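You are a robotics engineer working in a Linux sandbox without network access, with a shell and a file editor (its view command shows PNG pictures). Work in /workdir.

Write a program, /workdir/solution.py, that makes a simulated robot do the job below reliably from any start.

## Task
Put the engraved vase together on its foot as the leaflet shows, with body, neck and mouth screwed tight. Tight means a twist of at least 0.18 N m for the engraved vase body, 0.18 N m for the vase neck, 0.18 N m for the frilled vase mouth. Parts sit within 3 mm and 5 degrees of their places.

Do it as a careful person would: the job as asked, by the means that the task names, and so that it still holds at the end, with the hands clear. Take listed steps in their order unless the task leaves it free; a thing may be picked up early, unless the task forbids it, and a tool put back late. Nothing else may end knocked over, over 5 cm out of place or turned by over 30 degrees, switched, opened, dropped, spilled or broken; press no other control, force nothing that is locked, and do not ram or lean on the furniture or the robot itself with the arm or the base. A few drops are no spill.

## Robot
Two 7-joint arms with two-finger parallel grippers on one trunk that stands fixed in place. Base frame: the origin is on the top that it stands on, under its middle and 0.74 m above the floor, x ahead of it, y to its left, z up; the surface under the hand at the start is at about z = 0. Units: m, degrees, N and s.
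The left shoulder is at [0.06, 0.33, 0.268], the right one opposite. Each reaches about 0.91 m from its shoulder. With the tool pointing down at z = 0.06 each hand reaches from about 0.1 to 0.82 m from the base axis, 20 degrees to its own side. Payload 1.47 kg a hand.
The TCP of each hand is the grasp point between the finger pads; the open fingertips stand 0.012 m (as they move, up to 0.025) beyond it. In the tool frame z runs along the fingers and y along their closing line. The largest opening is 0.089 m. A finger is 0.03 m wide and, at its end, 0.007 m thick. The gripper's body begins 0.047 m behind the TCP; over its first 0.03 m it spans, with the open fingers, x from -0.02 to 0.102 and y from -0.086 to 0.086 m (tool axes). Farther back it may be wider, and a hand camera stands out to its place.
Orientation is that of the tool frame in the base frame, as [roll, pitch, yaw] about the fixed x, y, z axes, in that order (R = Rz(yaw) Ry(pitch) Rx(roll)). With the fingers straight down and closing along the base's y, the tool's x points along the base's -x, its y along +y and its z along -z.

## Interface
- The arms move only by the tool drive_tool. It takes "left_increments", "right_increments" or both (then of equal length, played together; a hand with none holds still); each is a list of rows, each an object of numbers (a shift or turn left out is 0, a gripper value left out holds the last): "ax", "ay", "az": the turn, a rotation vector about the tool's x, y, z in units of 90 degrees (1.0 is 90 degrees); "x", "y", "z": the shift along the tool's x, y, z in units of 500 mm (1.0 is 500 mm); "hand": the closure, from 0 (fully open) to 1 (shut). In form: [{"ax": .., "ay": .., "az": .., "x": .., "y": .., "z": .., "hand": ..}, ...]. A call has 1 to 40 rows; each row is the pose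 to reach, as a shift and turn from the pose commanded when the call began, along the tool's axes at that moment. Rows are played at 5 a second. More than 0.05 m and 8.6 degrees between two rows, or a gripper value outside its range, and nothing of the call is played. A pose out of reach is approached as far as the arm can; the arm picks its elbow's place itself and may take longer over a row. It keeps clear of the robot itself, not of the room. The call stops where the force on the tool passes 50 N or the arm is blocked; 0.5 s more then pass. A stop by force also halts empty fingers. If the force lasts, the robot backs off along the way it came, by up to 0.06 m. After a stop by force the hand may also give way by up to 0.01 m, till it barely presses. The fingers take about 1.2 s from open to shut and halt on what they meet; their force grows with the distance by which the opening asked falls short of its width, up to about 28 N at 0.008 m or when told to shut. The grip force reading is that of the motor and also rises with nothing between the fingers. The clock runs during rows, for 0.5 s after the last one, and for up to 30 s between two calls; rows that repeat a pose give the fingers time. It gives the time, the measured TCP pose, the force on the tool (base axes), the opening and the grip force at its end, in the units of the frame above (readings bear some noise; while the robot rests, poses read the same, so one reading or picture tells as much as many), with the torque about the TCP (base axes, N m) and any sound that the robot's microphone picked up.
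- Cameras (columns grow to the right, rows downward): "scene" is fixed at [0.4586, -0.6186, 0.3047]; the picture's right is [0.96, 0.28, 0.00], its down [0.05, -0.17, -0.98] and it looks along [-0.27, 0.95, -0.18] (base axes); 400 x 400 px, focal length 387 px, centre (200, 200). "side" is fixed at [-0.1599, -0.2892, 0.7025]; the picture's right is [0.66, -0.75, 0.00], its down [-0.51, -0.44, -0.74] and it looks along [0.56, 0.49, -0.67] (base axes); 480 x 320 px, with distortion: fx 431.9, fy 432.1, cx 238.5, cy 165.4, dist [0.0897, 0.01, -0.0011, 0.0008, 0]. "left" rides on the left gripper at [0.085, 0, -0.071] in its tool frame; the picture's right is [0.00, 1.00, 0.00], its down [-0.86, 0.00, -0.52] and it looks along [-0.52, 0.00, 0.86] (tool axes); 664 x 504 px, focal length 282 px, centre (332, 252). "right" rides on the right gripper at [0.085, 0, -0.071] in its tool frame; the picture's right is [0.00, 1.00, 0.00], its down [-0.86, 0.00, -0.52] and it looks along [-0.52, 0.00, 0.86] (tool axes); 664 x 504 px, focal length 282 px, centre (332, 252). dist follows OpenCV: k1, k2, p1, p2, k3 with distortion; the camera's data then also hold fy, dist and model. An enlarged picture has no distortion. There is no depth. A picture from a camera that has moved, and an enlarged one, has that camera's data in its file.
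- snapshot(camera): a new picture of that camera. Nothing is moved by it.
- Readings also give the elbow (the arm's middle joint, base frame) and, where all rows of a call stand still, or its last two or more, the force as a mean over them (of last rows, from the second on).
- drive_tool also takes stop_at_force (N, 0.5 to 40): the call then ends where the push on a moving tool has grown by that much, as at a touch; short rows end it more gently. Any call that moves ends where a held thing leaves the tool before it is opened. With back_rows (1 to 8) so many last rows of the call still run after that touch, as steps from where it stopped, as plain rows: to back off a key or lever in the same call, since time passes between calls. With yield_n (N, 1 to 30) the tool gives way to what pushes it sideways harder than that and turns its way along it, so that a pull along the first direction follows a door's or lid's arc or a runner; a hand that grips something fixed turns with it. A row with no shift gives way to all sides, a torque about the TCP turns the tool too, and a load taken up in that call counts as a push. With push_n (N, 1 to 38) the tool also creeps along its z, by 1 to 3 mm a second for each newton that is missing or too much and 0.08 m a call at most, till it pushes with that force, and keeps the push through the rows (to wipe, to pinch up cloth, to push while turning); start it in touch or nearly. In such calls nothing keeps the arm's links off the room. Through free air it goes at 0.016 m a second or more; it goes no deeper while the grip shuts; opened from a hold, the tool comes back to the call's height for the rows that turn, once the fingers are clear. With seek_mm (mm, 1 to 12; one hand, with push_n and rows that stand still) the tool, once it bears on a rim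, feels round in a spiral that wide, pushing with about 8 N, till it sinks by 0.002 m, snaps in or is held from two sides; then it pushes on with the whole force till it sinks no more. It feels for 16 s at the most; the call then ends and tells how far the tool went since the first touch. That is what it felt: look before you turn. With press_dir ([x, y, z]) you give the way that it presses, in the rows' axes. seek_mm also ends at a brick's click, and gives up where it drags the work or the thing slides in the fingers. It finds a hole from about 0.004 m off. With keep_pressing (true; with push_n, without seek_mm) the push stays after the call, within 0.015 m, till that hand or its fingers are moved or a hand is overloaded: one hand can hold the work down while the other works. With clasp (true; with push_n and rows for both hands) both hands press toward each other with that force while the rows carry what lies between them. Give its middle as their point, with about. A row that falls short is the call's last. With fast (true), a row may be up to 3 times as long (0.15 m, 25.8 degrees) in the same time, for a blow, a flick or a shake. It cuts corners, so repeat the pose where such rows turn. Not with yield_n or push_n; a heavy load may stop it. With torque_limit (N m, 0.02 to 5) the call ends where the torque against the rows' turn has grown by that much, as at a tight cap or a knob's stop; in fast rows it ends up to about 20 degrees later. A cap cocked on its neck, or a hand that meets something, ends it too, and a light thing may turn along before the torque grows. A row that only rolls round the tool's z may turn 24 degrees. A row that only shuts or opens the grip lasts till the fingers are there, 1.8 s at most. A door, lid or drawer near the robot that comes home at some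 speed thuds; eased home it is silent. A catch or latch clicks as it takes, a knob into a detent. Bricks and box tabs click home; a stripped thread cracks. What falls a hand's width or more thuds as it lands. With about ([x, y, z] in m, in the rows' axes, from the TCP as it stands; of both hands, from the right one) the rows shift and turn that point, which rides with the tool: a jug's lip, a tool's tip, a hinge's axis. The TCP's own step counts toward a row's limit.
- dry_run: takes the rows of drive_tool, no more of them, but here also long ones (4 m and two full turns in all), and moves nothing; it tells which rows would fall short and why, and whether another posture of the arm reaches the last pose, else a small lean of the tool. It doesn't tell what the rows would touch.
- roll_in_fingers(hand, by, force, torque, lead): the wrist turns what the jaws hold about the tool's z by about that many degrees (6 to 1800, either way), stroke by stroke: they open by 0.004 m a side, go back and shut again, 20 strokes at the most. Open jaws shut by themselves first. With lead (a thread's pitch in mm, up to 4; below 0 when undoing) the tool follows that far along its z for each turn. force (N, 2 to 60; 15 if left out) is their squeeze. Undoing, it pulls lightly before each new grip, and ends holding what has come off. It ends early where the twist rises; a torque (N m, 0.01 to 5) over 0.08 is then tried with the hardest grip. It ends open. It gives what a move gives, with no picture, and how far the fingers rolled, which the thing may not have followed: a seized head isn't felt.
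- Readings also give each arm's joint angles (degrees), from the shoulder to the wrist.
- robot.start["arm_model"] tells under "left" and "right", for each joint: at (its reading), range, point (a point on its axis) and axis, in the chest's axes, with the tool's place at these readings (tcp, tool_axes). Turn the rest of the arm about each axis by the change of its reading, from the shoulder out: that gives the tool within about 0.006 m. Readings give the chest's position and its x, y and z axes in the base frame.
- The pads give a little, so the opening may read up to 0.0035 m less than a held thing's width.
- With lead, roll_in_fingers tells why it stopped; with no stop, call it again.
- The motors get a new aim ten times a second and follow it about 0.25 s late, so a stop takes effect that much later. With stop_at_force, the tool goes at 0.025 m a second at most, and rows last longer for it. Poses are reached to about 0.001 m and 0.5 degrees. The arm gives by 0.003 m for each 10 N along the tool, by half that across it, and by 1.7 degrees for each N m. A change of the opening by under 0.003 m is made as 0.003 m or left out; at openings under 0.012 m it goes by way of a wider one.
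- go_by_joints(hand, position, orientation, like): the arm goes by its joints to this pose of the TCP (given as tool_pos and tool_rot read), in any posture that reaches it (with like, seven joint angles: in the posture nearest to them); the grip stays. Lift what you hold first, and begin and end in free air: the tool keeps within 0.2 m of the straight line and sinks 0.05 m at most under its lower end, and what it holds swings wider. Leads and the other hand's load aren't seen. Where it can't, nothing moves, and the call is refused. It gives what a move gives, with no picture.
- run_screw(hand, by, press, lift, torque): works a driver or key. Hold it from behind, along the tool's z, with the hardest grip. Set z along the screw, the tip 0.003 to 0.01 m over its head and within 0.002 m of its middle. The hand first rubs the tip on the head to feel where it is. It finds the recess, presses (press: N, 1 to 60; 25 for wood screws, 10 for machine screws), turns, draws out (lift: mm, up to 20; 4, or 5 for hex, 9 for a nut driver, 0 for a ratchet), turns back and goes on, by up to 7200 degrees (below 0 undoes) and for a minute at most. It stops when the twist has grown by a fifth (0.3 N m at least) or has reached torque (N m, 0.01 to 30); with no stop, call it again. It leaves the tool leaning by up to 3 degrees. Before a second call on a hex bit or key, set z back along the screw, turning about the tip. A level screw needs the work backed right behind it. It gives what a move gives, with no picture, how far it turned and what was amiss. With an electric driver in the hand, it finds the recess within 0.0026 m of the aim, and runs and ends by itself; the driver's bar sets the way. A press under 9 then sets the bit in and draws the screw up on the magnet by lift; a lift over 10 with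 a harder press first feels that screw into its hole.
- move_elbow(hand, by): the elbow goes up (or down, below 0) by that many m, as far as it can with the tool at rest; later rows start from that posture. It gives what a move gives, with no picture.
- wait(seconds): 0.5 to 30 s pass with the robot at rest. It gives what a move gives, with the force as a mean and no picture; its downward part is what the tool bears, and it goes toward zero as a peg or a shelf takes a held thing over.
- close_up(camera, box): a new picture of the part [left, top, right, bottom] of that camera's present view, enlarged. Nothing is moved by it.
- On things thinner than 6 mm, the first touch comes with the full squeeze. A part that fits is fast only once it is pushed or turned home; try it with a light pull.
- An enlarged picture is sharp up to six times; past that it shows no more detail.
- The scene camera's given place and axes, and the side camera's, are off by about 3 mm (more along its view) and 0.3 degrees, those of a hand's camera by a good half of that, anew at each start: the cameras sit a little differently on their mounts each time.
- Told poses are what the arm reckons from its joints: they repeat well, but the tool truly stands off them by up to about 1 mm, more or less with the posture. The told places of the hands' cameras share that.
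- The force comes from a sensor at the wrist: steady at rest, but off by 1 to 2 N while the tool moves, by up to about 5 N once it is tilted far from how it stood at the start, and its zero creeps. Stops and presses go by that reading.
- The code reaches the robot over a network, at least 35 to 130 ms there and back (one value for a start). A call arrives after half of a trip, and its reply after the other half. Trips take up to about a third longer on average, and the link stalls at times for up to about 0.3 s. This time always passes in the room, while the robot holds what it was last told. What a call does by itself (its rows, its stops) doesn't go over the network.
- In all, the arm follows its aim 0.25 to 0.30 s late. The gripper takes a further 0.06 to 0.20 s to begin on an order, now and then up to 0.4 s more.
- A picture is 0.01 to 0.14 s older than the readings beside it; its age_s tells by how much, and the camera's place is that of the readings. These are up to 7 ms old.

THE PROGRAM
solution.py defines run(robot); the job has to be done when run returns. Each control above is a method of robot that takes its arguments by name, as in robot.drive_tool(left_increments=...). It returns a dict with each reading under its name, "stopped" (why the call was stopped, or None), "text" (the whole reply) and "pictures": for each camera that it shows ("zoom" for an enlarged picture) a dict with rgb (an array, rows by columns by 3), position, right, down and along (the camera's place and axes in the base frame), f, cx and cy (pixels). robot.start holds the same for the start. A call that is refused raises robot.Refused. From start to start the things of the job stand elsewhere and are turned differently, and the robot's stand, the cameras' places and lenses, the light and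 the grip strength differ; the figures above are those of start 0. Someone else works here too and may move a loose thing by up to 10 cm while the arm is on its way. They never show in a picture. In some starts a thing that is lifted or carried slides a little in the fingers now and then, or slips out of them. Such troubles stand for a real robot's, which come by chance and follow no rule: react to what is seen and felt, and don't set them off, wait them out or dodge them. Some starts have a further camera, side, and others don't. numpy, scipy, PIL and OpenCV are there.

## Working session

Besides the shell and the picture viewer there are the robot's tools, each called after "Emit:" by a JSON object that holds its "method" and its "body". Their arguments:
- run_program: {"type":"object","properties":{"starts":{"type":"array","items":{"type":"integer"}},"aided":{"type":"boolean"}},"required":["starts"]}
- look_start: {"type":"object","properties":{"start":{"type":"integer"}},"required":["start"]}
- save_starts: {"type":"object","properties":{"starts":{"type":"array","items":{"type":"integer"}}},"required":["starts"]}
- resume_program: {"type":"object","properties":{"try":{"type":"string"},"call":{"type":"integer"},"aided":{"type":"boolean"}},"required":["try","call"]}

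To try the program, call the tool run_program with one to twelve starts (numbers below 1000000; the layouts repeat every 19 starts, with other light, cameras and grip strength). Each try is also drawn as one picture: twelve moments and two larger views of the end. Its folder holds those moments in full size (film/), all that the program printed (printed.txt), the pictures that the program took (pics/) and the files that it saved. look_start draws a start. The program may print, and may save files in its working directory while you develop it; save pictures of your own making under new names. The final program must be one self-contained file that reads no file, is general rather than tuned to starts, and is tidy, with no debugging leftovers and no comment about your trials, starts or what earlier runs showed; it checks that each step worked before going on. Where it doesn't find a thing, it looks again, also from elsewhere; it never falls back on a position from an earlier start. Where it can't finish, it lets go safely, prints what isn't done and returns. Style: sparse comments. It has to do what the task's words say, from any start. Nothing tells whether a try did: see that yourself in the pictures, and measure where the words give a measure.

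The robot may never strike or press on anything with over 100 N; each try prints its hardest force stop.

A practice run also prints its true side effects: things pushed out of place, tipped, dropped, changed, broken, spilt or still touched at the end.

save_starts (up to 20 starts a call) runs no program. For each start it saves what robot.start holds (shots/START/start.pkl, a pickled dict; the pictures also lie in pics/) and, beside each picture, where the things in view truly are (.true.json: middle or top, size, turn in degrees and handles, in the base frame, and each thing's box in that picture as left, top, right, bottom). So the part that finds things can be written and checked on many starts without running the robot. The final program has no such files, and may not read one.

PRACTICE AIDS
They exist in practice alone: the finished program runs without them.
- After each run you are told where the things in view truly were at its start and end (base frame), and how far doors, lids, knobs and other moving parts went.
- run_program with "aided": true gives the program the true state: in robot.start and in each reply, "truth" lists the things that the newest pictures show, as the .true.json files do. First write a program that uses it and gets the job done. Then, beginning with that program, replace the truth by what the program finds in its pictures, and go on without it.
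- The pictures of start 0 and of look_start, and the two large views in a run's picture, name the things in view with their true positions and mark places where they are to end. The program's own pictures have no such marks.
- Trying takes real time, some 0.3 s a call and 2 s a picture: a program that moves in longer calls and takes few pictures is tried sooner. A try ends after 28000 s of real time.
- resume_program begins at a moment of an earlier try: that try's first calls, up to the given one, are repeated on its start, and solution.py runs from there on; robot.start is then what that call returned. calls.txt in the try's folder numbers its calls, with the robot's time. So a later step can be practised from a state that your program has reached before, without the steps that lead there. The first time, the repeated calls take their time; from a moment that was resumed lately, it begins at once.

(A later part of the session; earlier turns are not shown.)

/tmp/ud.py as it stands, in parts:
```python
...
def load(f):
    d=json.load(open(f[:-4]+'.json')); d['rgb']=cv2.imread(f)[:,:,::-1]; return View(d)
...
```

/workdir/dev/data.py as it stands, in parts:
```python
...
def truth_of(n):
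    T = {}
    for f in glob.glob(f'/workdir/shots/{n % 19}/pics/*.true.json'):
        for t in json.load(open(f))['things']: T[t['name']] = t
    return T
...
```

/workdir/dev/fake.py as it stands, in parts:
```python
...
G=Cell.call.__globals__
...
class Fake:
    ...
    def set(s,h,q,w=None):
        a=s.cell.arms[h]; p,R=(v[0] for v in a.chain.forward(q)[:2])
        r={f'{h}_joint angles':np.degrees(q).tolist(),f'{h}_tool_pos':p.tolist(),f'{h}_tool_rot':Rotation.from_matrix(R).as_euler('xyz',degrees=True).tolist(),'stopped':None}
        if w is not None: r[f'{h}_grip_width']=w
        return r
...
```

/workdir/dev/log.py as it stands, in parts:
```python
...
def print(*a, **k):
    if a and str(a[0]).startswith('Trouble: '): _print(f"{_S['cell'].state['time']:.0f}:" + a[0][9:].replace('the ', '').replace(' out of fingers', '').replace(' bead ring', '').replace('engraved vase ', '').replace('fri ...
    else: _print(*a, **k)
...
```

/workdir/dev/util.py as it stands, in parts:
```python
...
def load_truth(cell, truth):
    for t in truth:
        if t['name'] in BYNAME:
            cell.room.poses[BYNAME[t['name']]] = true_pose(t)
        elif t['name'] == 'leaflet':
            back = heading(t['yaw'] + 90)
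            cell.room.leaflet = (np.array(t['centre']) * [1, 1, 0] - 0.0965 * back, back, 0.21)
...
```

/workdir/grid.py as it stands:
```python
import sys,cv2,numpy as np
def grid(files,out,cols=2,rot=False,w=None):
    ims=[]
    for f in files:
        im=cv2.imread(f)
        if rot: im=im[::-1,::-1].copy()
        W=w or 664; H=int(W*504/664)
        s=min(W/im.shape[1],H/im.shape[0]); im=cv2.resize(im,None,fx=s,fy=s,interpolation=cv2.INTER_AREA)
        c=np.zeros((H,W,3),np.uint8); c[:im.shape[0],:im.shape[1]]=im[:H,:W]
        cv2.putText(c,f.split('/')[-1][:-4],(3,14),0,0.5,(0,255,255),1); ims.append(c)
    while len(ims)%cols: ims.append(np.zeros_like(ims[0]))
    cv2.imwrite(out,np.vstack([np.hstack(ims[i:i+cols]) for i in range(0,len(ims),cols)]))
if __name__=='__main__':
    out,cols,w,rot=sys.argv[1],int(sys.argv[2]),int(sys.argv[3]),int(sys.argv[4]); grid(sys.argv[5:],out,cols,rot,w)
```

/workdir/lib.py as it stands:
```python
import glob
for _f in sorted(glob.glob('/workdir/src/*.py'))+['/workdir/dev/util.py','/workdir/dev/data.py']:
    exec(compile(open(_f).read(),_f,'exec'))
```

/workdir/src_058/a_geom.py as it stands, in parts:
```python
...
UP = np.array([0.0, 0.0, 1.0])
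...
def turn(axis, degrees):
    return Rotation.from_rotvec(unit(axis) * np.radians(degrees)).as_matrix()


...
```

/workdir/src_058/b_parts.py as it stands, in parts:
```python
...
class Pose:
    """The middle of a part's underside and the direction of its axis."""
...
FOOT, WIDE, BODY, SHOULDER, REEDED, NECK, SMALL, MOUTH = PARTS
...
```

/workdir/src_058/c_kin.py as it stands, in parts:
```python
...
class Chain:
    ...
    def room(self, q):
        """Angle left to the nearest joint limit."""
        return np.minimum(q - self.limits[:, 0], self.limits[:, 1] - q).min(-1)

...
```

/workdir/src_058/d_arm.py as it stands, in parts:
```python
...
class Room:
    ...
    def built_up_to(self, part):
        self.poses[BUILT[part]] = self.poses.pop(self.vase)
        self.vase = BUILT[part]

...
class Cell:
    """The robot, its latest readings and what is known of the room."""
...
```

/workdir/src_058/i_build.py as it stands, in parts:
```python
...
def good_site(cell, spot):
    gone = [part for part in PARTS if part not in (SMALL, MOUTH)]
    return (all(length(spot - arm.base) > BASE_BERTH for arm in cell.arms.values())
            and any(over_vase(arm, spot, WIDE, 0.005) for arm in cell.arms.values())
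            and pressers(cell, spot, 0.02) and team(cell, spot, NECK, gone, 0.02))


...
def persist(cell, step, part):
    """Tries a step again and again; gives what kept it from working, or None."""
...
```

Emit:
{"method": "run_program", "body": {"starts": [516,517,518,519,520,521,522,523,524,525,526,527]}}

```text
start 516: the program ran to its end; ended at 1042 s after 706 calls; force stops 0; side effects: none; picture: runs/058_start516/film.png
truly, at the start (base frame, m): vase foot middle [0.409, 0.109, 0.019], turned -137.0 degrees; wide bead ring middle [0.315, 0.236, 0.006], turned -95.0 degrees; vase shoulder middle [0.248, 0.319, 0.013], turned -127.0 degrees; reeded bead ring middle [0.404, 0.279, 0.005], turned -127.0 degrees; small bead ring middle [0.232, 0.111, 0.006], turned 19.0 degrees; engraved vase body middle [0.219, 0.461, 0.025], turned 51.0 degrees; vase neck middle [0.36, -0.015, 0.013], turned -9.0 degrees; frilled vase mouth middle [0.403, 0.423, 0.02], turned -175.0 degrees; leaflet middle [0.604, 0.274, 0.133], turned -88.0 degrees; rouge can middle [0.645, -0.35, 0.021], turned -110.0 degrees
truly, at the end (base frame, m): vase foot middle [0.408, 0.107, 0.019], turned -178.0 degrees; wide bead ring middle [0.407, 0.107, 0.022], turned -102.0 degrees; vase shoulder middle [0.408, 0.107, 0.149], turned -50.0 degrees; reeded bead ring middle [0.407, 0.107, 0.166], turned 14.0 degrees; small bead ring middle [0.408, 0.107, 0.203], turned -173.0 degrees; engraved vase body middle [0.408, 0.107, 0.105], turned 72.0 degrees; vase neck middle [0.408, 0.107, 0.195], turned -56.0 degrees; frilled vase mouth middle [0.408, 0.107, 0.229], turned -124.0 degrees; polished show vase middle [0.655, 0.76, 0.201], turned -90.0 degrees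; dented tin middle [0.275, -1.05, 0.024], turned -90.0 degrees
Trouble: the reeded bead ring is not where it was
Trouble: the engraved vase body slipped out of the fingers
Trouble: the fingers were held up on their way to the vase shoulder
Trouble: the vase neck slipped out of the fingers
Trouble: the small bead ring slipped out of the fingers
The vase is together and tight.

start 517: the program ran to its end; ended at 928 s after 661 calls; force stops 0; side effects: none; picture: runs/058_start517/film.png
truly, at the start (base frame, m): vase foot middle [0.406, 0.162, 0.019], turned 0.0 degrees; wide bead ring middle [0.322, 0.101, 0.006], turned 58.0 degrees; vase shoulder middle [0.461, -0.074, 0.013], turned -170.0 degrees; reeded bead ring middle [0.293, -0.063, 0.005], turned -68.0 degrees; small bead ring middle [0.257, -0.2, 0.006], turned -127.0 degrees; engraved vase body middle [0.342, 0.312, 0.025], turned 151.0 degrees; vase neck middle [0.139, 0.057, 0.013], turned -154.0 degrees; frilled vase mouth middle [0.291, 0.458, 0.02], turned -44.0 degrees; leaflet middle [0.667, 0.237, 0.133], turned -94.0 degrees
truly, at the end (base frame, m): vase foot middle [0.413, 0.155, 0.019], turned -90.0 degrees; wide bead ring middle [0.413, 0.155, 0.022], turned 26.0 degrees; vase shoulder middle [0.413, 0.155, 0.149], turned -40.0 degrees; reeded bead ring middle [0.413, 0.155, 0.166], turned 18.0 degrees; small bead ring middle [0.413, 0.155, 0.203], turned -18.0 degrees; engraved vase body middle [0.413, 0.155, 0.105], turned -41.0 degrees; vase neck middle [0.413, 0.155, 0.195], turned -26.0 degrees; frilled vase mouth middle [0.413, 0.155, 0.229], turned -75.0 degrees; polished show vase middle [0.705, 0.71, 0.201], turned -90.0 degrees
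Trouble: the fingers were held up on their way to the vase shoulder
Trouble: the vase neck slipped out of the fingers
The vase is together and tight.

start 518: the program ran to its end; ended at 1046 s after 802 calls; force stops 0; side effects: none; picture: runs/058_start518/film.png
truly, at the start (base frame, m): vase foot middle [0.225, 0.126, 0.019], turned 45.0 degrees; wide bead ring middle [0.312, -0.007, 0.006], turned -159.0 degrees; vase shoulder middle [0.466, -0.069, 0.013], turned 63.0 degrees; reeded bead ring middle [0.338, 0.15, 0.005], turned -29.0 degrees; small bead ring middle [0.389, 0.224, 0.006], turned 73.0 degrees; engraved vase body middle [0.307, 0.31, 0.025], turned -173.0 degrees; vase neck middle [0.308, -0.167, 0.013], turned -33.0 degrees; frilled vase mouth middle [0.44, 0.44, 0.02], turned 149.0 degrees; leaflet middle [0.639, 0.053, 0.133], turned -90.0 degrees
truly, at the end (base frame, m): vase foot middle [0.441, 0.046, 0.019], turned 113.0 degrees; wide bead ring middle [0.441, 0.047, 0.022], turned 94.0 degrees; vase shoulder middle [0.441, 0.046, 0.15], turned -164.0 degrees; reeded bead ring middle [0.441, 0.046, 0.166], turned 21.0 degrees; small bead ring middle [0.44, 0.046, 0.203], turned 110.0 degrees; engraved vase body middle [0.441, 0.046, 0.105], turned -61.0 degrees; vase neck middle [0.441, 0.046, 0.195], turned -140.0 degrees; frilled vase mouth middle [0.441, 0.046, 0.229], turned -165.0 degrees; polished show vase middle [0.705, 0.71, 0.201], turned -90.0 degrees
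The vase is together and tight.

start 519: the program ran to its end; ended at 974 s after 657 calls; force stops 0; side effects: none; picture: runs/058_start519/film.png
truly, at the start (base frame, m): vase foot middle [0.338, 0.171, 0.019], turned -10.0 degrees; wide bead ring middle [0.325, -0.079, 0.006], turned -51.0 degrees; vase shoulder middle [0.217, 0.047, 0.013], turned 103.0 degrees; reeded bead ring middle [0.395, 0.03, 0.005], turned 69.0 degrees; small bead ring middle [0.212, -0.164, 0.006], turned -45.0 degrees; engraved vase body middle [0.136, 0.15, 0.025], turned 110.0 degrees; vase neck middle [0.509, 0.152, 0.013], turned -4.0 degrees; frilled vase mouth middle [0.18, 0.261, 0.02], turned 118.0 degrees; leaflet middle [0.656, 0.065, 0.133], turned -92.0 degrees
truly, at the end (base frame, m): vase foot middle [0.34, 0.181, 0.019], turned -71.0 degrees; wide bead ring middle [0.34, 0.181, 0.022], turned 56.0 degrees; vase shoulder middle [0.34, 0.181, 0.149], turned 165.0 degrees; reeded bead ring middle [0.34, 0.18, 0.166], turned 177.0 degrees; small bead ring middle [0.34, 0.181, 0.203], turned 138.0 degrees; engraved vase body middle [0.34, 0.181, 0.105], turned 128.0 degrees; vase neck middle [0.34, 0.181, 0.195], turned -98.0 degrees; frilled vase mouth middle [0.34, 0.181, 0.229], turned -37.0 degrees; polished show vase middle [0.705, 0.61, 0.201], turned -90.0 degrees
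Trouble: the fingers missed the small bead ring
The vase is together and tight.

start 520: the program ran to its end; ended at 947 s after 644 calls; force stops 0; side effects: none; picture: runs/058_start520/film.png
truly, at the start (base frame, m): vase foot middle [0.302, 0.338, 0.019], turned 20.0 degrees; wide bead ring middle [0.212, 0.031, 0.006], turned -175.0 degrees; vase shoulder middle [0.373, 0.013, 0.013], turned -116.0 degrees; reeded bead ring middle [0.424, 0.413, 0.005], turned -61.0 degrees; small bead ring middle [0.367, 0.181, 0.006], turned -104.0 degrees; engraved vase body middle [0.13, 0.478, 0.025], turned -29.0 degrees; vase neck middle [0.26, -0.054, 0.013], turned 47.0 degrees; frilled vase mouth middle [0.443, 0.322, 0.02], turned -104.0 degrees; leaflet middle [0.632, 0.257, 0.133], turned -88.0 degrees
truly, at the end (base frame, m): vase foot middle [0.359, -0.134, 0.019], turned -19.0 degrees; wide bead ring middle [0.359, -0.134, 0.022], turned -121.0 degrees; vase shoulder middle [0.359, -0.134, 0.149], turned 22.0 degrees; reeded bead ring middle [0.359, -0.135, 0.166], turned -33.0 degrees; small bead ring middle [0.359, -0.134, 0.203], turned -21.0 degrees; engraved vase body middle [0.359, -0.134, 0.105], turned 9.0 degrees; vase neck middle [0.359, -0.134, 0.195], turned 155.0 degrees; frilled vase mouth middle [0.359, -0.134, 0.229], turned -54.0 degrees; dented tin middle [0.325, -1.05, 0.024], turned -90.0 degrees; polished show vase middle [0.705, 0.76, 0.201], turned -90.0 degrees
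Trouble: the vase shoulder slipped out of the fingers
Trouble: the vase shoulder slipped out of the fingers
Trouble: the small bead ring slipped out of the fingers
The vase is together and tight.

start 521: the program ran to its end; ended at 1071 s after 714 calls; force stops 0; side effects: none; picture: runs/058_start521/film.png
truly, at the start (base frame, m): vase foot middle [0.441, -0.083, 0.019], turned -173.0 degrees; wide bead ring middle [0.361, -0.06, 0.006], turned -84.0 degrees; vase shoulder middle [0.408, -0.192, 0.013], turned 45.0 degrees; reeded bead ring middle [0.253, 0.086, 0.005], turned -127.0 degrees; small bead ring middle [0.354, 0.054, 0.006], turned 86.0 degrees; engraved vase body middle [0.271, 0.404, 0.025], turned -157.0 degrees; vase neck middle [0.248, -0.086, 0.013], turned -92.0 degrees; frilled vase mouth middle [0.287, 0.191, 0.02], turned 46.0 degrees; leaflet middle [0.608, 0.092, 0.133], turned -95.0 degrees; rouge can middle [0.645, -0.45, 0.021], turned -110.0 degrees
truly, at the end (base frame, m): vase foot middle [0.449, -0.08, 0.019], turned 134.0 degrees; wide bead ring middle [0.45, -0.081, 0.022], turned 15.0 degrees; vase shoulder middle [0.449, -0.08, 0.149], turned 71.0 degrees; reeded bead ring middle [0.45, -0.08, 0.166], turned -91.0 degrees; small bead ring middle [0.45, -0.081, 0.203], turned 117.0 degrees; engraved vase body middle [0.449, -0.08, 0.105], turned 72.0 degrees; vase neck middle [0.449, -0.08, 0.195], turned -138.0 degrees; frilled vase mouth middle [0.449, -0.08, 0.229], turned 68.0 degrees; polished show vase middle [0.655, 0.66, 0.201], turned -90.0 degrees
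Trouble: the engraved vase body slipped out of the fingers
Trouble: no clear way for the right arm
Trouble: no clear way for the right arm
The vase is together and tight.

start 522: the program ran to its end; ended at 817 s after 574 calls; force stops 0; side effects: none; picture: runs/058_start522/film.png
truly, at the start (base frame, m): vase foot middle [0.408, 0.265, 0.019], turned -104.0 degrees; wide bead ring middle [0.321, 0.243, 0.006], turned -149.0 degrees; vase shoulder middle [0.403, -0.003, 0.013], turned 123.0 degrees; reeded bead ring middle [0.351, 0.346, 0.005], turned 49.0 degrees; small bead ring middle [0.238, 0.002, 0.006], turned -8.0 degrees; engraved vase body middle [0.347, 0.165, 0.025], turned -158.0 degrees; vase neck middle [0.431, 0.059, 0.013], turned -100.0 degrees; frilled vase mouth middle [0.213, 0.153, 0.02], turned -7.0 degrees; leaflet middle [0.649, 0.269, 0.133], turned -96.0 degrees
truly, at the end (base frame, m): vase foot middle [0.413, 0.267, 0.019], turned -174.0 degrees; wide bead ring middle [0.414, 0.267, 0.022], turned -153.0 degrees; vase shoulder middle [0.413, 0.267, 0.149], turned -169.0 degrees; reeded bead ring middle [0.414, 0.267, 0.166], turned 78.0 degrees; small bead ring middle [0.413, 0.268, 0.203], turned 113.0 degrees; engraved vase body middle [0.413, 0.267, 0.105], turned 13.0 degrees; vase neck middle [0.413, 0.267, 0.195], turned -8.0 degrees; frilled vase mouth middle [0.413, 0.267, 0.229], turned 20.0 degrees; polished show vase middle [0.705, 0.76, 0.201], turned -90.0 degrees
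The vase is together and tight.

start 523: the program ran to its end; ended at 1041 s after 708 calls; force stops 0; side effects: sv reeded was dropped, not set down; picture: runs/058_start523/film.png
truly, at the start (base frame, m): vase foot middle [0.168, 0.235, 0.019], turned -56.0 degrees; wide bead ring middle [0.442, 0.175, 0.006], turned 15.0 degrees; vase shoulder middle [0.389, 0.09, 0.013], turned -92.0 degrees; reeded bead ring middle [0.297, 0.27, 0.005], turned 64.0 degrees; small bead ring middle [0.249, 0.189, 0.006], turned -104.0 degrees; engraved vase body middle [0.455, 0.513, 0.025], turned -158.0 degrees; vase neck middle [0.339, 0.19, 0.013], turned -19.0 degrees; frilled vase mouth middle [0.264, 0.365, 0.02], turned -62.0 degrees; leaflet middle [0.614, 0.164, 0.133], turned -92.0 degrees; polished show vase middle [0.655, 0.76, 0.201], turned -90.0 degrees
truly, at the end (base frame, m): vase foot middle [0.231, 0.033, 0.019], turned -70.0 degrees; wide bead ring middle [0.231, 0.033, 0.022], turned 164.0 degrees; vase shoulder middle [0.231, 0.033, 0.149], turned 34.0 degrees; reeded bead ring middle [0.231, 0.033, 0.166], turned 171.0 degrees; small bead ring middle [0.231, 0.033, 0.203], turned 15.0 degrees; engraved vase body middle [0.231, 0.033, 0.105], turned 74.0 degrees; vase neck middle [0.231, 0.033, 0.195], turned 28.0 degrees; frilled vase mouth middle [0.231, 0.033, 0.229], turned -102.0 degrees; polished show vase middle [0.655, 0.76, 0.201], turned -90.0 degrees
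Trouble: the wide bead ring slipped out of the fingers
Trouble: the engraved vase body slipped out of the fingers
Trouble: the reeded bead ring slipped out of the fingers
Trouble: the reeded bead ring slipped out of the fingers
Trouble: the frilled vase mouth slipped out of the fingers
Trouble: the frilled vase mouth slipped out of the fingers
The vase is together and tight.

start 524: the program ran to its end; ended at 1028 s after 695 calls; force stops 0; side effects: none; picture: runs/058_start524/film.png
truly, at the start (base frame, m): vase foot middle [0.237, 0.137, 0.019], turned 81.0 degrees; wide bead ring middle [0.421, -0.151, 0.006], turned -121.0 degrees; vase shoulder middle [0.246, -0.045, 0.013], turned -100.0 degrees; reeded bead ring middle [0.071, 0.187, 0.005], turned 2.0 degrees; small bead ring middle [0.401, -0.026, 0.006], turned 127.0 degrees; engraved vase body middle [0.281, 0.443, 0.025], turned 2.0 degrees; vase neck middle [0.388, 0.059, 0.013], turned -174.0 degrees; frilled vase mouth middle [0.415, 0.193, 0.02], turned -167.0 degrees; leaflet middle [0.576, 0.241, 0.133], turned -93.0 degrees; rouge can middle [0.645, -0.35, 0.021], turned -110.0 degrees
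truly, at the end (base frame, m): vase foot middle [0.267, 0.107, 0.019], turned 40.0 degrees; wide bead ring middle [0.268, 0.107, 0.022], turned -29.0 degrees; vase shoulder middle [0.267, 0.107, 0.149], turned 27.0 degrees; reeded bead ring middle [0.268, 0.108, 0.166], turned -116.0 degrees; small bead ring middle [0.267, 0.107, 0.203], turned -149.0 degrees; engraved vase body middle [0.267, 0.107, 0.105], turned 62.0 degrees; vase neck middle [0.267, 0.107, 0.195], turned -68.0 degrees; frilled vase mouth middle [0.267, 0.107, 0.229], turned -93.0 degrees; polished show vase middle [0.655, 0.76, 0.201], turned -90.0 degrees
The vase is together and tight.

start 525: the program ran to its end; ended at 1077 s after 688 calls; force stops 0; side effects: none; picture: runs/058_start525/film.png
truly, at the start (base frame, m): vase foot middle [0.2, 0.045, 0.019], turned 77.0 degrees; wide bead ring middle [0.298, 0.096, 0.006], turned 100.0 degrees; vase shoulder middle [0.322, -0.176, 0.013], turned 93.0 degrees; reeded bead ring middle [0.371, 0.196, 0.005], turned 60.0 degrees; small bead ring middle [0.337, 0.005, 0.006], turned 101.0 degrees; engraved vase body middle [0.393, 0.384, 0.025], turned 29.0 degrees; vase neck middle [0.246, -0.059, 0.013], turned 59.0 degrees; frilled vase mouth middle [0.436, 0.096, 0.02], turned -20.0 degrees; leaflet middle [0.619, -0.063, 0.133], turned -88.0 degrees
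truly, at the end (base frame, m): vase foot middle [0.202, 0.052, 0.019], turned 41.0 degrees; wide bead ring middle [0.202, 0.053, 0.022], turned -98.0 degrees; vase shoulder middle [0.202, 0.052, 0.149], turned -152.0 degrees; reeded bead ring middle [0.202, 0.053, 0.166], turned -165.0 degrees; small bead ring middle [0.203, 0.052, 0.203], turned 166.0 degrees; engraved vase body middle [0.202, 0.052, 0.105], turned -147.0 degrees; vase neck middle [0.202, 0.052, 0.195], turned 116.0 degrees; frilled vase mouth middle [0.202, 0.052, 0.229], turned 37.0 degrees; polished show vase middle [0.705, 0.61, 0.201], turned -90.0 degrees
Trouble: the fingers missed the wide bead ring
Trouble: the engraved vase body slipped out of the fingers
The vase is together and tight.

start 526: the program ran to its end; ended at 1207 s after 882 calls; force stops 0; side effects: none; picture: runs/058_start526/film.png
truly, at the start (base frame, m): vase foot middle [0.138, -0.119, 0.019], turned -26.0 degrees; wide bead ring middle [0.42, -0.036, 0.006], turned -123.0 degrees; vase shoulder middle [0.432, 0.169, 0.013], turned -15.0 degrees; reeded bead ring middle [0.207, 0.101, 0.005], turned -81.0 degrees; small bead ring middle [0.335, -0.091, 0.006], turned -66.0 degrees; engraved vase body middle [0.287, 0.244, 0.025], turned 165.0 degrees; vase neck middle [0.305, -0.024, 0.013], turned -124.0 degrees; frilled vase mouth middle [0.364, 0.405, 0.02], turned 87.0 degrees; leaflet middle [0.614, 0.231, 0.133], turned -93.0 degrees; rouge can middle [0.645, -0.4, 0.021], turned -110.0 degrees
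truly, at the end (base frame, m): vase foot middle [0.333, 0.078, 0.019], turned 99.0 degrees; wide bead ring middle [0.333, 0.078, 0.022], turned 108.0 degrees; vase shoulder middle [0.333, 0.078, 0.15], turned 10.0 degrees; reeded bead ring middle [0.334, 0.078, 0.166], turned 26.0 degrees; small bead ring middle [0.333, 0.078, 0.203], turned 108.0 degrees; engraved vase body middle [0.333, 0.078, 0.105], turned -127.0 degrees; vase neck middle [0.333, 0.078, 0.195], turned 147.0 degrees; frilled vase mouth middle [0.333, 0.078, 0.229], turned 80.0 degrees; polished show vase middle [0.655, 0.71, 0.201], turned -90.0 degrees
Trouble: the engraved vase body slipped out of the fingers
Trouble: the vase neck is not where it was
Trouble: the vase neck slipped out of the fingers
The vase is together and tight.

start 527: the program ran to its end; ended at 836 s after 592 calls; force stops 0; side effects: none; picture: runs/058_start527/film.png
truly, at the start (base frame, m): vase foot middle [0.419, 0.276, 0.019], turned 94.0 degrees; wide bead ring middle [0.287, -0.128, 0.006], turned -101.0 degrees; vase shoulder middle [0.21, -0.181, 0.013], turned 179.0 degrees; reeded bead ring middle [0.417, 0.181, 0.005], turned -140.0 degrees; small bead ring middle [0.368, -0.317, 0.006], turned 14.0 degrees; engraved vase body middle [0.366, 0.389, 0.025], turned -2.0 degrees; vase neck middle [0.428, -0.192, 0.013], turned -145.0 degrees; frilled vase mouth middle [0.381, -0.06, 0.02], turned 70.0 degrees; leaflet middle [0.592, -0.038, 0.133], turned -96.0 degrees; rouge can middle [0.645, -0.55, 0.021], turned -110.0 degrees
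truly, at the end (base frame, m): vase foot middle [0.419, 0.276, 0.019], turned 60.0 degrees; wide bead ring middle [0.419, 0.276, 0.022], turned 70.0 degrees; vase shoulder middle [0.419, 0.276, 0.149], turned -47.0 degrees; reeded bead ring middle [0.419, 0.276, 0.166], turned -65.0 degrees; small bead ring middle [0.419, 0.276, 0.203], turned 159.0 degrees; engraved vase body middle [0.419, 0.276, 0.105], turned -45.0 degrees; vase neck middle [0.419, 0.276, 0.195], turned -143.0 degrees; frilled vase mouth middle [0.419, 0.276, 0.229], turned 164.0 degrees; polished show vase middle [0.655, 0.56, 0.201], turned -90.0 degrees
The vase is together and tight.
```

```bash
cd /workdir && md5sum solution.py && diff -r src src_058 && echo same; grep -c slipped runs/058_*/printed.txt; ls runs/058_start523; ls runs/058_start523/pics | wc -l; head -5 runs/058_start523/calls.txt; grep -n -i "left the tool\|thud" runs/058_start523/calls.txt | cut -c1-260
```

```text
69fb5fd063d57516c89ad0be8be4bfa4  solution.py
same
runs/058_start516/printed.txt:3
runs/058_start517/printed.txt:1
runs/058_start518/printed.txt:0
runs/058_start519/printed.txt:0
runs/058_start520/printed.txt:3
runs/058_start521/printed.txt:1
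runs/058_start522/printed.txt:0
runs/058_start523/printed.txt:6
runs/058_start524/printed.txt:0
runs/058_start525/printed.txt:1
runs/058_start526/printed.txt:2
runs/058_start527/printed.txt:0
calls.txt
film
film.png
pics
printed.txt
solution.py
292
1 2.6 s go_by_joints
2 5.9 s go_by_joints
3 8.6 s go_by_joints
4 8.7 s snapshot
5 9.1 s close_up
```

View /workdir/runs/058_start523/film.png

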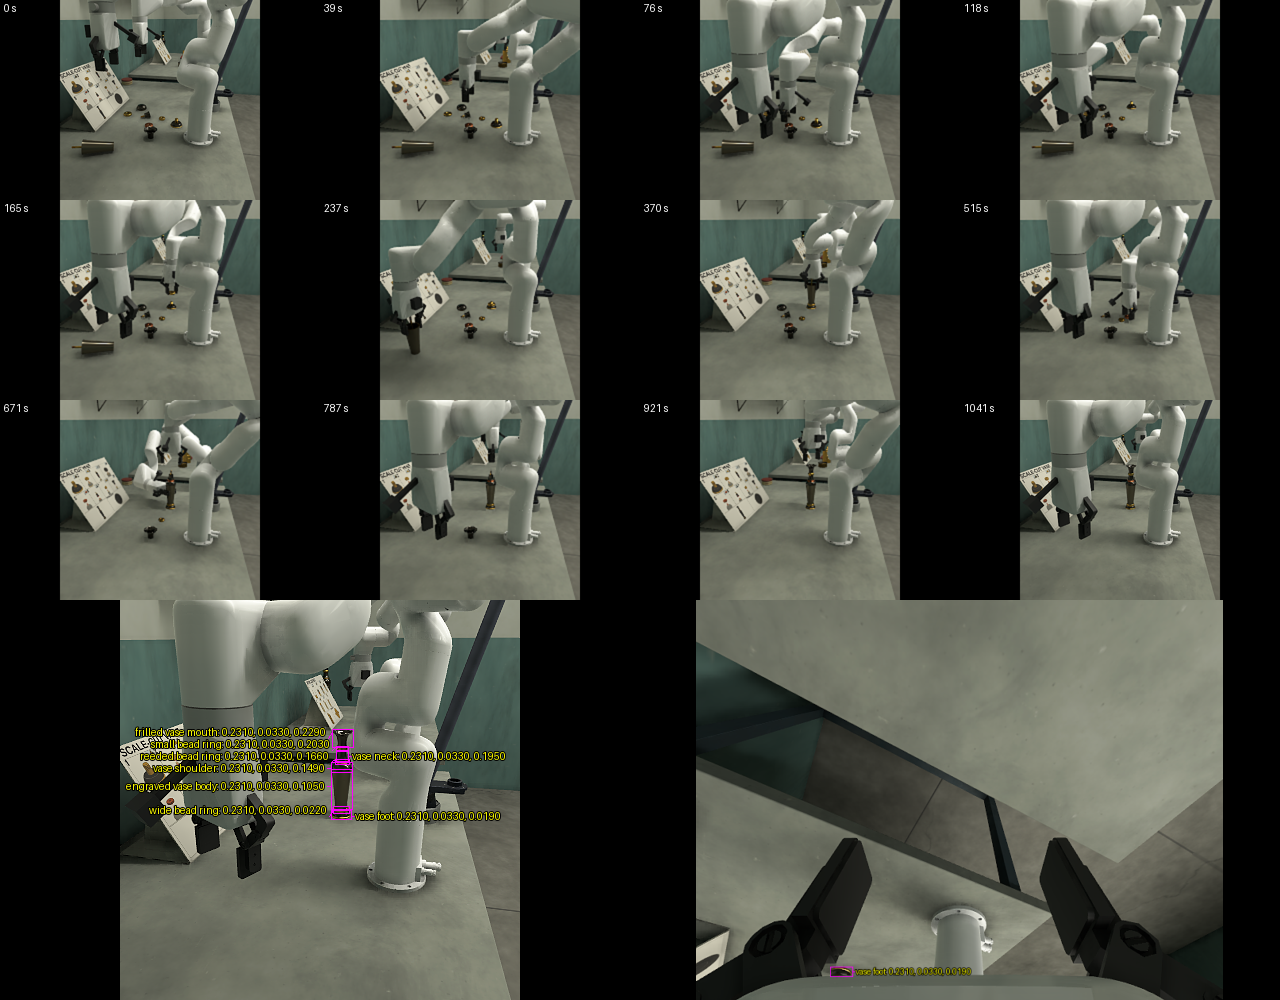

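```bash
cd /workdir && cat dev/seq.py; awk '$2>440 && $2<575' runs/058_start523/calls.txt | awk '{printf "%s:%s:%s ", $1,$2,substr($4,1,2)}'; echo; ls runs/058_start523/pics | grep png | tr '\n' ' ' | cut -c1-3000; echo; cat runs/058_start523/pics/$(ls runs/058_start523/pics | grep json | sed -n 60p)
```

```text
import sys,json,glob,numpy as np
run,a,b=sys.argv[1],float(sys.argv[2]),float(sys.argv[3]); out=[]
for l in open(f'runs/{run}/calls.txt'):
    w=l.split()
    if len(w)<4 or not w[0].isdigit() or not a<=float(w[1])<=b: continue
    s={'drive_tool':'d','go_by_joints':'g','close_up':'c','snapshot':'S','wait':'w'}.get(w[3],w[3])
    if s in 'cS':
        f=glob.glob(f'runs/{run}/pics/{int(w[0]):03d}_*.json')
        j=json.load(open(f[0])) if f else {}
        p=j.get('position') or j.get('pos')
        s=f"\n{s}#{w[0]}@{float(w[1]):.0f}{np.round(p,2) if p else ''} "
    out.append(s)
txt=''.join(out).split('\n'); last=None
for l in txt:
    k=l[l.find('['):l.find(']')]
    if k==last and l.endswith('] '): continue
    last=k; print(l,end='')
print()
303:440.6:dr 304:441.8:dr 305:443.5:dr 306:443.6:cl 307:445.3:dr 308:445.4:cl 309:447.2:dr 310:448.1:go 311:451.2:go 312:453.6:go 313:453.6:cl 314:455.3:dr 315:458.4:dr 316:459.8:dr 317:460.7:dr 318:461.8:dr 319:461.9:cl 320:464.1:go 321:466.4:go 322:468.1:go 323:470.4:go 324:472.9:go 325:474.6:go 326:474.7:sn 327:474.8:cl 328:475.1:cl 329:475.4:cl 330:475.6:cl 331:475.9:cl 332:478.2:dr 333:480.3:go 334:480.4:cl 335:481.2:dr 336:484.4:dr 337:485.9:dr 338:486.7:dr 339:487.7:dr 340:487.7:cl 341:490.1:go 342:492.0:go 343:494.5:go 344:494.6:sn 345:494.7:cl 346:495.0:cl 347:495.2:cl 348:497.8:dr 349:499.6:go 350:502.1:go 351:504.4:go 352:507.1:go 353:509.6:go 354:510.5:go 355:510.6:cl 356:511.4:dr 357:514.6:dr 358:516.1:dr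 359:517.0:dr 360:518.0:dr 361:518.1:cl 362:519.7:go 363:523.1:go 364:524.7:dr 365:524.7:cl 366:526.5:dr 367:526.5:cl 368:528.9:cl 369:530.0:dr 370:530.8:dr 371:531.5:dr 372:532.3:dr 373:533.0:dr 374:539.2:dr 375:540.5:dr 376:541.8:dr 377:542.8:dr 378:544.6:dr 379:544.6:cl 380:546.4:dr 381:546.4:cl 382:549.3:dr 383:552.1:go 384:554.9:go 385:557.1:go 386:559.5:go 387:559.5:cl 388:560.6:dr 389:564.0:dr 390:565.3:dr 391:566.2:dr 392:568.0:dr 393:568.0:cl 394:572.2:go 395:574.4:go 396:574.5:cl 
000_left.png 000_right.png 000_scene.png 000_side.png 005_left.png 006_zoom.png 007_zoom.png 009_zoom.png 010_zoom.png 011_zoom.png 013_zoom.png 014_zoom.png 015_zoom.png 017_zoom.png 018_zoom.png 022_zoom.png 025_zoom.png 028_zoom.png 030_zoom.png 033_zoom.png 036_zoom.png 038_zoom.png 048_zoom.png 052_zoom.png 054_zoom.png 056_zoom.png 060_zoom.png 062_zoom.png 065_zoom.png 071_zoom.png 079_zoom.png 083_zoom.png 094_zoom.png 109_left.png 110_zoom.png 111_zoom.png 112_zoom.png 121_zoom.png 128_zoom.png 132_zoom.png 134_zoom.png 135_zoom.png 145_zoom.png 147_zoom.png 153_zoom.png 155_zoom.png 162_zoom.png 166_zoom.png 177_zoom.png 189_left.png 190_zoom.png 191_zoom.png 192_zoom.png 198_zoom.png 204_zoom.png 210_zoom.png 212_zoom.png 213_zoom.png 224_zoom.png 226_zoom.png 231_zoom.png 233_zoom.png 314_zoom.png 316_zoom.png 323_zoom.png 330_zoom.png 334_zoom.png 336_zoom.png 337_zoom.png 347_zoom.png 349_zoom.png 354_zoom.png 361_zoom.png 368_left.png 369_zoom.png 370_zoom.png 371_zoom.png 372_zoom.png 373_zoom.png 376_zoom.png 383_zoom.png 387_left.png 388_zoom.png 389_zoom.png 390_zoom.png 398_zoom.png 405_zoom.png 409_zoom.png 411_zoom.png 412_zoom.png 424_zoom.png 426_zoom.png 432_zoom.png 438_zoom.png 442_zoom.png 456_zoom.png 463_zoom.png 466_zoom.png 468_zoom.png 469_zoom.png 479_zoom.png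 482_zoom.png 490_zoom.png 492_zoom.png 497_zoom.png 503_zoom.png 505_zoom.png 565_zoom.png 567_zoom.png 575_zoom.png 581_zoom.png 585_zoom.png 587_zoom.png 588_zoom.png 598_zoom.png 600_zoom.png 606_zoom.png 616_left.png 617_zoom.png 618_zoom.png 619_zoom.png 620_zoom.png 624_zoom.png 630_zoom.png 633_zoom.png 642_zoom.png 648_zoom.png 652_left.png 653_zoom.png 654_zoom.png 655_zoom.png 656_zoom.png 659_zoom.png 665_zoom.png 668_zoom.png 670_zoom.png 671_zoom.png 682_zoom.png 684_zoom.png 688_zoom.png 690_zoom.png 695_zoom.png 700_zoom.png 702_zoom.png 758_zoom.png 760_zoom.png 

{"position": [0.2352, 0.1189, 0.2945], "right": [0.9936, -0.1127, -0.0037], "down": [-0.0927, -0.8357, 0.5413], "along": [-0.064, -0.5375, -0.8408], "f": 1043.8, "cx": 348.7, "cy": 285.4, "age_s": 0.039}
```

```bash
cd /workdir && P=runs/058_start523/pics; for n in 354_zoom 361_zoom 368_left 376_zoom 383_zoom 387_left 398_zoom 405_zoom; do python3 -c "
import json;j=json.load(open('$P/$n.json'));print('$n',j.get('position'))"; done; python3 grid.py v/d523.png 4 400 0 $P/354_zoom.png $P/361_zoom.png $P/368_left.png $P/376_zoom.png $P/383_zoom.png $P/387_left.png $P/398_zoom.png $P/405_zoom.png
```

```text
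354_zoom [0.2546, 0.3453, 0.1646]
361_zoom [0.2555, 0.3457, 0.1545]
368_left [0.4134, 0.1007, 0.5216]
376_zoom [0.38, 0.0009, 0.1643]
383_zoom [0.3805, 0.001, 0.154]
387_left [0.4148, 0.3796, 0.5221]
398_zoom [0.2877, 0.2151, 0.1638]
405_zoom [0.2854, 0.2142, 0.1541]
```

View /workdir/v/d523.png

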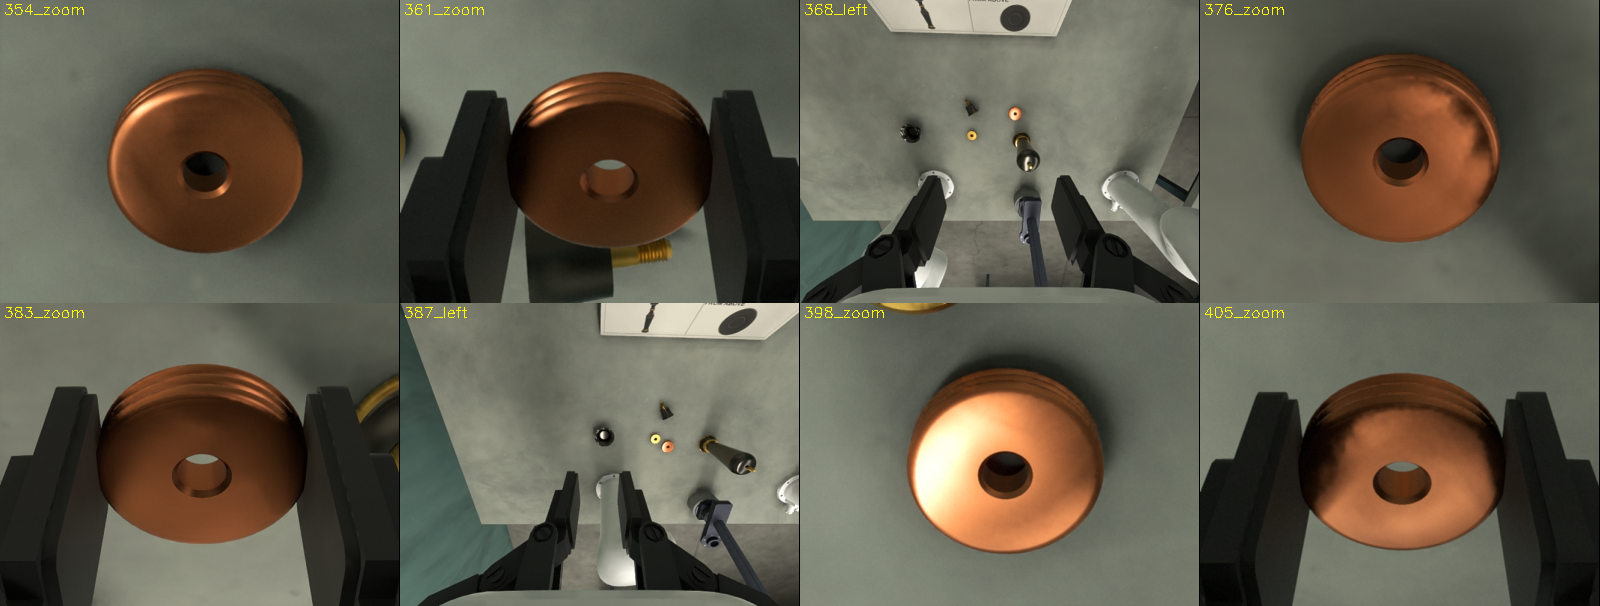

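```bash
cd /workdir && cat dev/fake.py | cut -c1-230
```

```text
"""Kinematic stand-in: checks planning only. usage: fake.py mode first last [step]"""
import sys,time,linecache,traceback; sys.path.insert(0,'/workdir')
import lib
from lib import *
G=Cell.call.__globals__
LIKES=open('/tmp/likes.txt','a')
class Fake:
    class Refused(Exception): pass
    def __init__(s,n):
        s.start=pickle.load(open(f'/workdir/shots/{n}/start.pkl','rb')); s.t=0; s.warn=[]; s.moves=0; s.joint=0
    def set(s,h,q,w=None):
        a=s.cell.arms[h]; p,R=(v[0] for v in a.chain.forward(q)[:2])
        r={f'{h}_joint angles':np.degrees(q).tolist(),f'{h}_tool_pos':p.tolist(),f'{h}_tool_rot':Rotation.from_matrix(R).as_euler('xyz',degrees=True).tolist(),'stopped':None}
        if w is not None: r[f'{h}_grip_width']=w
        return r
    def go_by_joints(s,hand,position,orientation,like):
        a=s.cell.arms[hand]; s.moves+=1; s.joint+=np.abs(a.q-np.radians(like)).max()
        print(hand[0],*np.round(like),*np.round(np.degrees(a.q)),'/'.join(f.name for f in traceback.extract_stack()[-7:-4]),file=LIKES,flush=True)
        return s.set(hand,np.radians(like))
    def wait(s,seconds): return {'stopped':None}
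    def drive_tool(s,left_increments=None,right_increments=None,about=(0,0,0),**k):
        h='left' if left_increments else 'right'; rows=left_increments or right_increments
        a=s.cell.arms[h]; p0,R0,q=a.p,a.R,a.q; w=None; lp,lR=p0,R0; about=np.array(about)
        for r in rows:
            D=Rotation.from_rotvec(np.radians(90*np.array([r['ax'],r['ay'],r['az']]))).as_matrix()
            R=R0@D; p=p0+R0@(0.5*np.array([r['x'],r['y'],r['z']])+about-D@about)
            v=Rotation.from_matrix(lR.T@R).as_rotvec(degrees=True)
            if length(p-lp)>0.05 or length(v)>(24 if length(v[:2])<1e-6 else 8.6): s.note('row too long'); raise s.Refused('row')
            lp,lR=p,R
            if length(v[:2])<2: q=q+np.r_[np.zeros(6),a.chain.roll_sense*np.radians(v[2])]
            q2,ok=a.chain.solve(p,R,q,30)
            if not ok[0] or np.abs(q2[0]-q).max()>0.8: s.note(f'ik {h} {np.degrees(q2[0]).round()}')
            q=q2[0]
            if 'hand' in r: w=(1-r['hand'])*FULL
        gap=a.clearance(q,hand_balls(a.width if w is None else w),list(s.cell.room.poses),False)[0]
        if gap<-0.001: s.note(f'gap {gap:.3f}')
        return s.set(h,q,w)
    def note(s,t):
        w=[f.name for f in traceback.extract_stack() if f.name in 'pick put_down calibrate hand_over lower_on_stud hold_body take_hold screw_home start_thread look_down back_out lay_aside'.split()]
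        t='/'.join(w)+':'+t
        if not any(x.split(':')[0]==t.split(':')[0] for x in s.warn): s.warn.append(t)
_jaws=Arm.jaws
def jaws(self,width):
    f=sys._getframe(1); line=linecache.getline(f.f_code.co_filename,f.f_lineno)
    if '- 0.012' in line: width+=0.012
    if '0.035' in line: width=0.052
    return _jaws(self,width)
Arm.jaws=jaws
Eye.at=Eye.close=Eye.whole=lambda *a,**k:None
def _cal(self,*a): self.calibrated=True
Eye.calibrate=_cal
G['look_at']=lambda arm,part: arm.cell.room.poses[part]
G['look_in_hand']=lambda arm: None
def look_down(arm,shape,pose,e):
    arm.wind(-20); arm.wind(-STROKE); return pose,1.0
G['look_down']=look_down
class Sw:
    def __init__(s,*a):pass
    def slide(s,part,pose,*a): return pose,1
G['Sweep']=Sw; G['fit']=lambda v,part,pose,*a:(pose,1.0)
G['bear_down']=lambda *a:None; G['draw_tight']=lambda *a:0.35; G['steady']=lambda a:True
G['find_leaflet']=lambda v:(0,None)
G["scan"]=lambda arm,view,wanted,doubted:{p:(arm.cell.room.poses.get(p) or arm.cell.robot.true[p]) for p in wanted if p in arm.cell.robot.true}
_push=G['push']
def push(arm,goal,force,step=0.001):
    if sys._getframe(1).f_code.co_name=='lower_on_stud':
        goal=goal+(0.008+0.004*(arm.held in PITCH))*UP
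    if sys._getframe(1).f_code.co_name=='put_down' and step<0.001: goal=goal+0.004*UP
    return _push(arm,goal,force,step)
G['push']=push
_shift=G['shift']
def shift(cell,part,spots):
    cell.robot.shifts.append(part.name.split()[-1 if 'vase' in part.name else 0]); return _shift(cell,part,spots)
G['shift']=shift
def trial(n,mode,seed=0):
    rb=Fake(n); rb.shifts=[]; out=[]; rng=np.random.default_rng(seed*100+n)
    class C(Cell):
        def __init__(s,r):
            Cell.__init__(s,r); r.cell=s
            for a in s.arms.values(): s.state.update(r.set(a.name,a.q))
            load_truth(s,truth_of(n).values())
            def place(part,tilt,far):
                for _ in range(200):
                    old=s.room.poses[part]; c=old.at(part.height/2)+far*heading(rng.uniform(0,360))
                    new=part.at_rest(c,part.rest_tilt(old) if tilt is None else tilt,bearing(old.axis) if tilt is None else rng.uniform(0,360))
                    b=part.balls(new)[:,:3]
                    if s.room.distance(b,[part]).min()>0.02 and min(np.linalg.norm((b-a.base)[:,:2],axis=1).min() for a in s.arms.values())>0.09 and b[:,0].min()>0.03:
                        s.room.poses[part]=new; out.append(f'{part.name}@{c[:2].round(2)}/{tilt}'); return
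            if 'm' in mode: place(PARTS[rng.integers(8)],None,0.095)
            if 'd' in mode:
                part,tilt=[(MOUTH,66.9),(MOUTH,180),(SHOULDER,180),(BODY,84.7),(NECK,99.9)][rng.integers(5)]
                place(part,tilt,rng.uniform(0,0.12))
            r.true=dict(s.room.poses); s.room.poses={}
    G['Cell']=C; G['print']=lambda *a:out.append(str(a[0]).replace('Trouble: ','')[:60]+(''.join('/'+f.name for f in traceback.extract_tb(sys.exc_info()[2])[1:]) if sys.exc_info()[2] else ''))
    t=time.time()
    try: G['run'](rb)
    except Exception: out.append(traceback.format_exc()[-400:])
    G['Cell']=Cell
    o=[]; [o.append(x) for x in out if x not in o]
    print(n,seed,f'{time.time()-t:.0f}s moves {rb.moves} {rb.joint:.0f}',rb.shifts,'|'.join(o).replace('The vase is together and tight.','OK'),len(out),rb.warn or '',flush=True)
if __name__=='__main__':
    for k in range(*map(int,sys.argv[2:])): trial(k%19,sys.argv[1],k//19)
```

```bash
cd /workdir && cmp solution.py runs/058_start527/solution.py && echo "same as tried"; grep -n "open(\|imwrite\|truth\|pickle\|np.load\|np.save\|^import\|^from" solution.py; echo; grep -n "print(" solution.py; echo; grep -n "#" solution.py | grep -v -- "-----" | cut -c1-150; python3 -m pyflakes solution.py 2>&1 | head; awk 'length>120' solution.py | wc -l
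```

```text
same as tried
7:from itertools import product
9:import cv2
10:import numpy as np
11:from scipy import ndimage
12:from scipy.sparse.csgraph import dijkstra
13:from scipy.spatial.transform import Rotation

2020:            print(f"Trouble: {error}")
2038:        print(f"Trouble: {error}")
2039:    print("Not done: " + "; ".join(text for _, _, text in steps) if steps else "The vase is together and tight.")

19:AREA = np.array([(-0.02, -0.46), (0.61, 0.68)])  # the working area
20:OPEN = np.array([(0.12, -0.36), (0.50, 0.58)])  # where parts are put down
21:TABLE = np.array([(-0.05, -0.50), (0.735, 0.78)])  # as far as a fallen part is looked for
240:# Height of each part's underside in the finished vase, and of the stud's tip that it goes onto.
246:# Whether a part shows brass or copper from above, by its tilt.
250:THREAD = 1080  # degrees from a thread's first touch to the seat
251:# Taken from above: the fingertips' height over the part's underside, and its width there.
252:# The flat rings are held as deep as can be, with the fingertips just touching the table.
256:# The tilts at which a part can rest on the table.
259:# Taken at a slant: the heights at which the pads may bear, and how deep between them that spot may lie.
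412:        # Front edge, backward direction and half width; until it is seen, the whole back of the table is shunned.
461:# Extra room kept from each ball of the other arm, and what a turn of each joint counts on a route.
464:COLUMN = 0.066  # the robot lets no hand come nearer to the axis of an arm's base
465:TUCKED = [(-12, 0, 128, 0, 62), (-12, 0, 110, 0, 80), (-40, 0, 132, 0, 88)]  # joints 2 to 6
466:# Joint angles to travel within: asked for an extreme posture, the robot may swing into quite another one.
726:        self.failures = 0  # of the step in hand; the more there are, the more other ways get tried
1176:# Hand, place, the way its camera looks, and its tilt that way.
1210:# The leans to a part's axis at which it is taken, by its tilt of rest.
1624:# The twist aimed at (N m) and the least that is accepted. The mouth's twist also passes through the neck's thread.
1626:STROKE = 130  # degrees of wrist roll to either side
1627:# For tightening: the TCP's height over the part's underside, the part's width, and the push (N).
1628:# The body is pushed by the palm on its rod, so that the table holds the foot; the neck on its flare.
1630:PRESS_REACH = 0.32  # nearer to its base, an arm chatters when it pushes hard
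1631:BASE_BERTH = 0.29  # nearer to an arm's base, its shoulder is in the other hand's way
python3.13: No module named pyflakes
0
```

```bash
cd /workdir && cat > dev/e19.py <<'E'
"""How many retries do the two-handed steps need when the vase stands a little elsewhere? usage: e19.py seed secs layouts..."""
import sys; sys.path.insert(0,'/workdir/dev')
from fake import *
seed,secs=int(sys.argv[1]),float(sys.argv[2]); lays=list(map(int,sys.argv[3:])); rng=np.random.default_rng(seed); t0=time.time(); k=0
while time.time()-t0<secs:
    n=lays[k%len(lays)]; k+=1
    rb=Fake(n); rb.shifts=[]; out=[]; cell=Cell(rb); rb.cell=cell; cell.random=np.random.default_rng(rng.integers(1e9))
    for a in cell.arms.values(): cell.state.update(rb.set(a.name,a.park)); a.eye.calibrated=True
    load_truth(cell,truth_of(n).values()); room=cell.room
    e,b,h=room.leaflet; room.leaflet=(e+b*rng.uniform(-.006,.004)+np.cross(UP,b)*rng.uniform(-.01,.01),turn(UP,rng.uniform(-1,1))@b,h)
    if not good_site(cell,room.poses[FOOT].p): print(n,'resited'); continue
    room.poses[FOOT]=Pose(room.poses[FOOT].p+np.r_[rng.normal(0,.008,2),0]); spot=room.poses[FOOT].p
    for p in (WIDE,BODY,SHOULDER,REEDED): room.poses.pop(p); room.built_up_to(p)
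    rb.true=dict(room.poses); G['print']=lambda *a:out.append(str(a[0])[9:34])
    res=[]
    for step,part in ((put_on,NECK),(tighten,NECK),(put_on,SMALL),(put_on,MOUTH),(tighten,MOUTH)):
        m=len(out); r=persist(cell,step,part); res.append('FAIL' if r else len(out)-m)
        if r: break
    sys.stdout.write(f"{n} {spot[:2].round(3)} {res} {set(out) or ''}\n"); sys.stdout.flush()
E
export OMP_NUM_THREADS=1 OPENBLAS_NUM_THREADS=1; timeout 560 python3 dev/e19.py 1 480 8 > /tmp/a.txt 2>&1 & timeout 560 python3 dev/e19.py 2 480 8 > /tmp/b.txt 2>&1; wait; cat /tmp/a.txt /tmp/b.txt | cut -c1-170
```

```text
8 [ 0.448 -0.079] [0, 0, 0, 0, 0] 
8 [ 0.441 -0.079] [0, 0, 0, 0, 0] 
8 [ 0.446 -0.083] [0, 0, 0, 0, 0] 
8 [ 0.439 -0.073] [0, 0, 0, 0, 0] 
8 [ 0.44  -0.086] [0, 0, 0, 0, 0] 
8 [ 0.432 -0.086] [0, 0, 0, 0, 0] 
8 [ 0.437 -0.096] [0, 0, 0, 0, 0] 
8 [ 0.44  -0.091] [0, 0, 0, 0, 0] 
8 [ 0.446 -0.076] [0, 0, 0, 0, 0] 
8 [ 0.437 -0.076] [0, 0, 0, 0, 0] 
8 [ 0.438 -0.083] [0, 0, 0, 0, 0] 
8 [ 0.443 -0.087] [0, 0, 0, 0, 0] 
8 [ 0.455 -0.074] [0, 0, 0, 0, 0] 
8 [ 0.449 -0.085] [0, 0, 0, 0, 0] 
8 [ 0.44  -0.079] [0, 0, 0, 0, 0] 
8 [ 0.443 -0.08 ] [0, 0, 0, 0, 0] 
8 [ 0.457 -0.096] [0, 0, 0, 0, 0] 
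8 [ 0.45  -0.077] [0, 0, 0, 0, 0] 
8 [ 0.448 -0.092] [0, 0, 0, 0, 0] 
8 [ 0.432 -0.088] [0, 0, 0, 0, 0] 
8 [ 0.426 -0.074] [0, 0, 0, 0, 0] 
8 [ 0.442 -0.075] [0, 0, 0, 0, 0] 
8 [ 0.435 -0.078] [0, 0, 0, 0, 0] 
8 [ 0.446 -0.092] [0, 0, 0, 0, 0] 
8 [ 0.442 -0.071] [0, 0, 0, 0, 0] 
```

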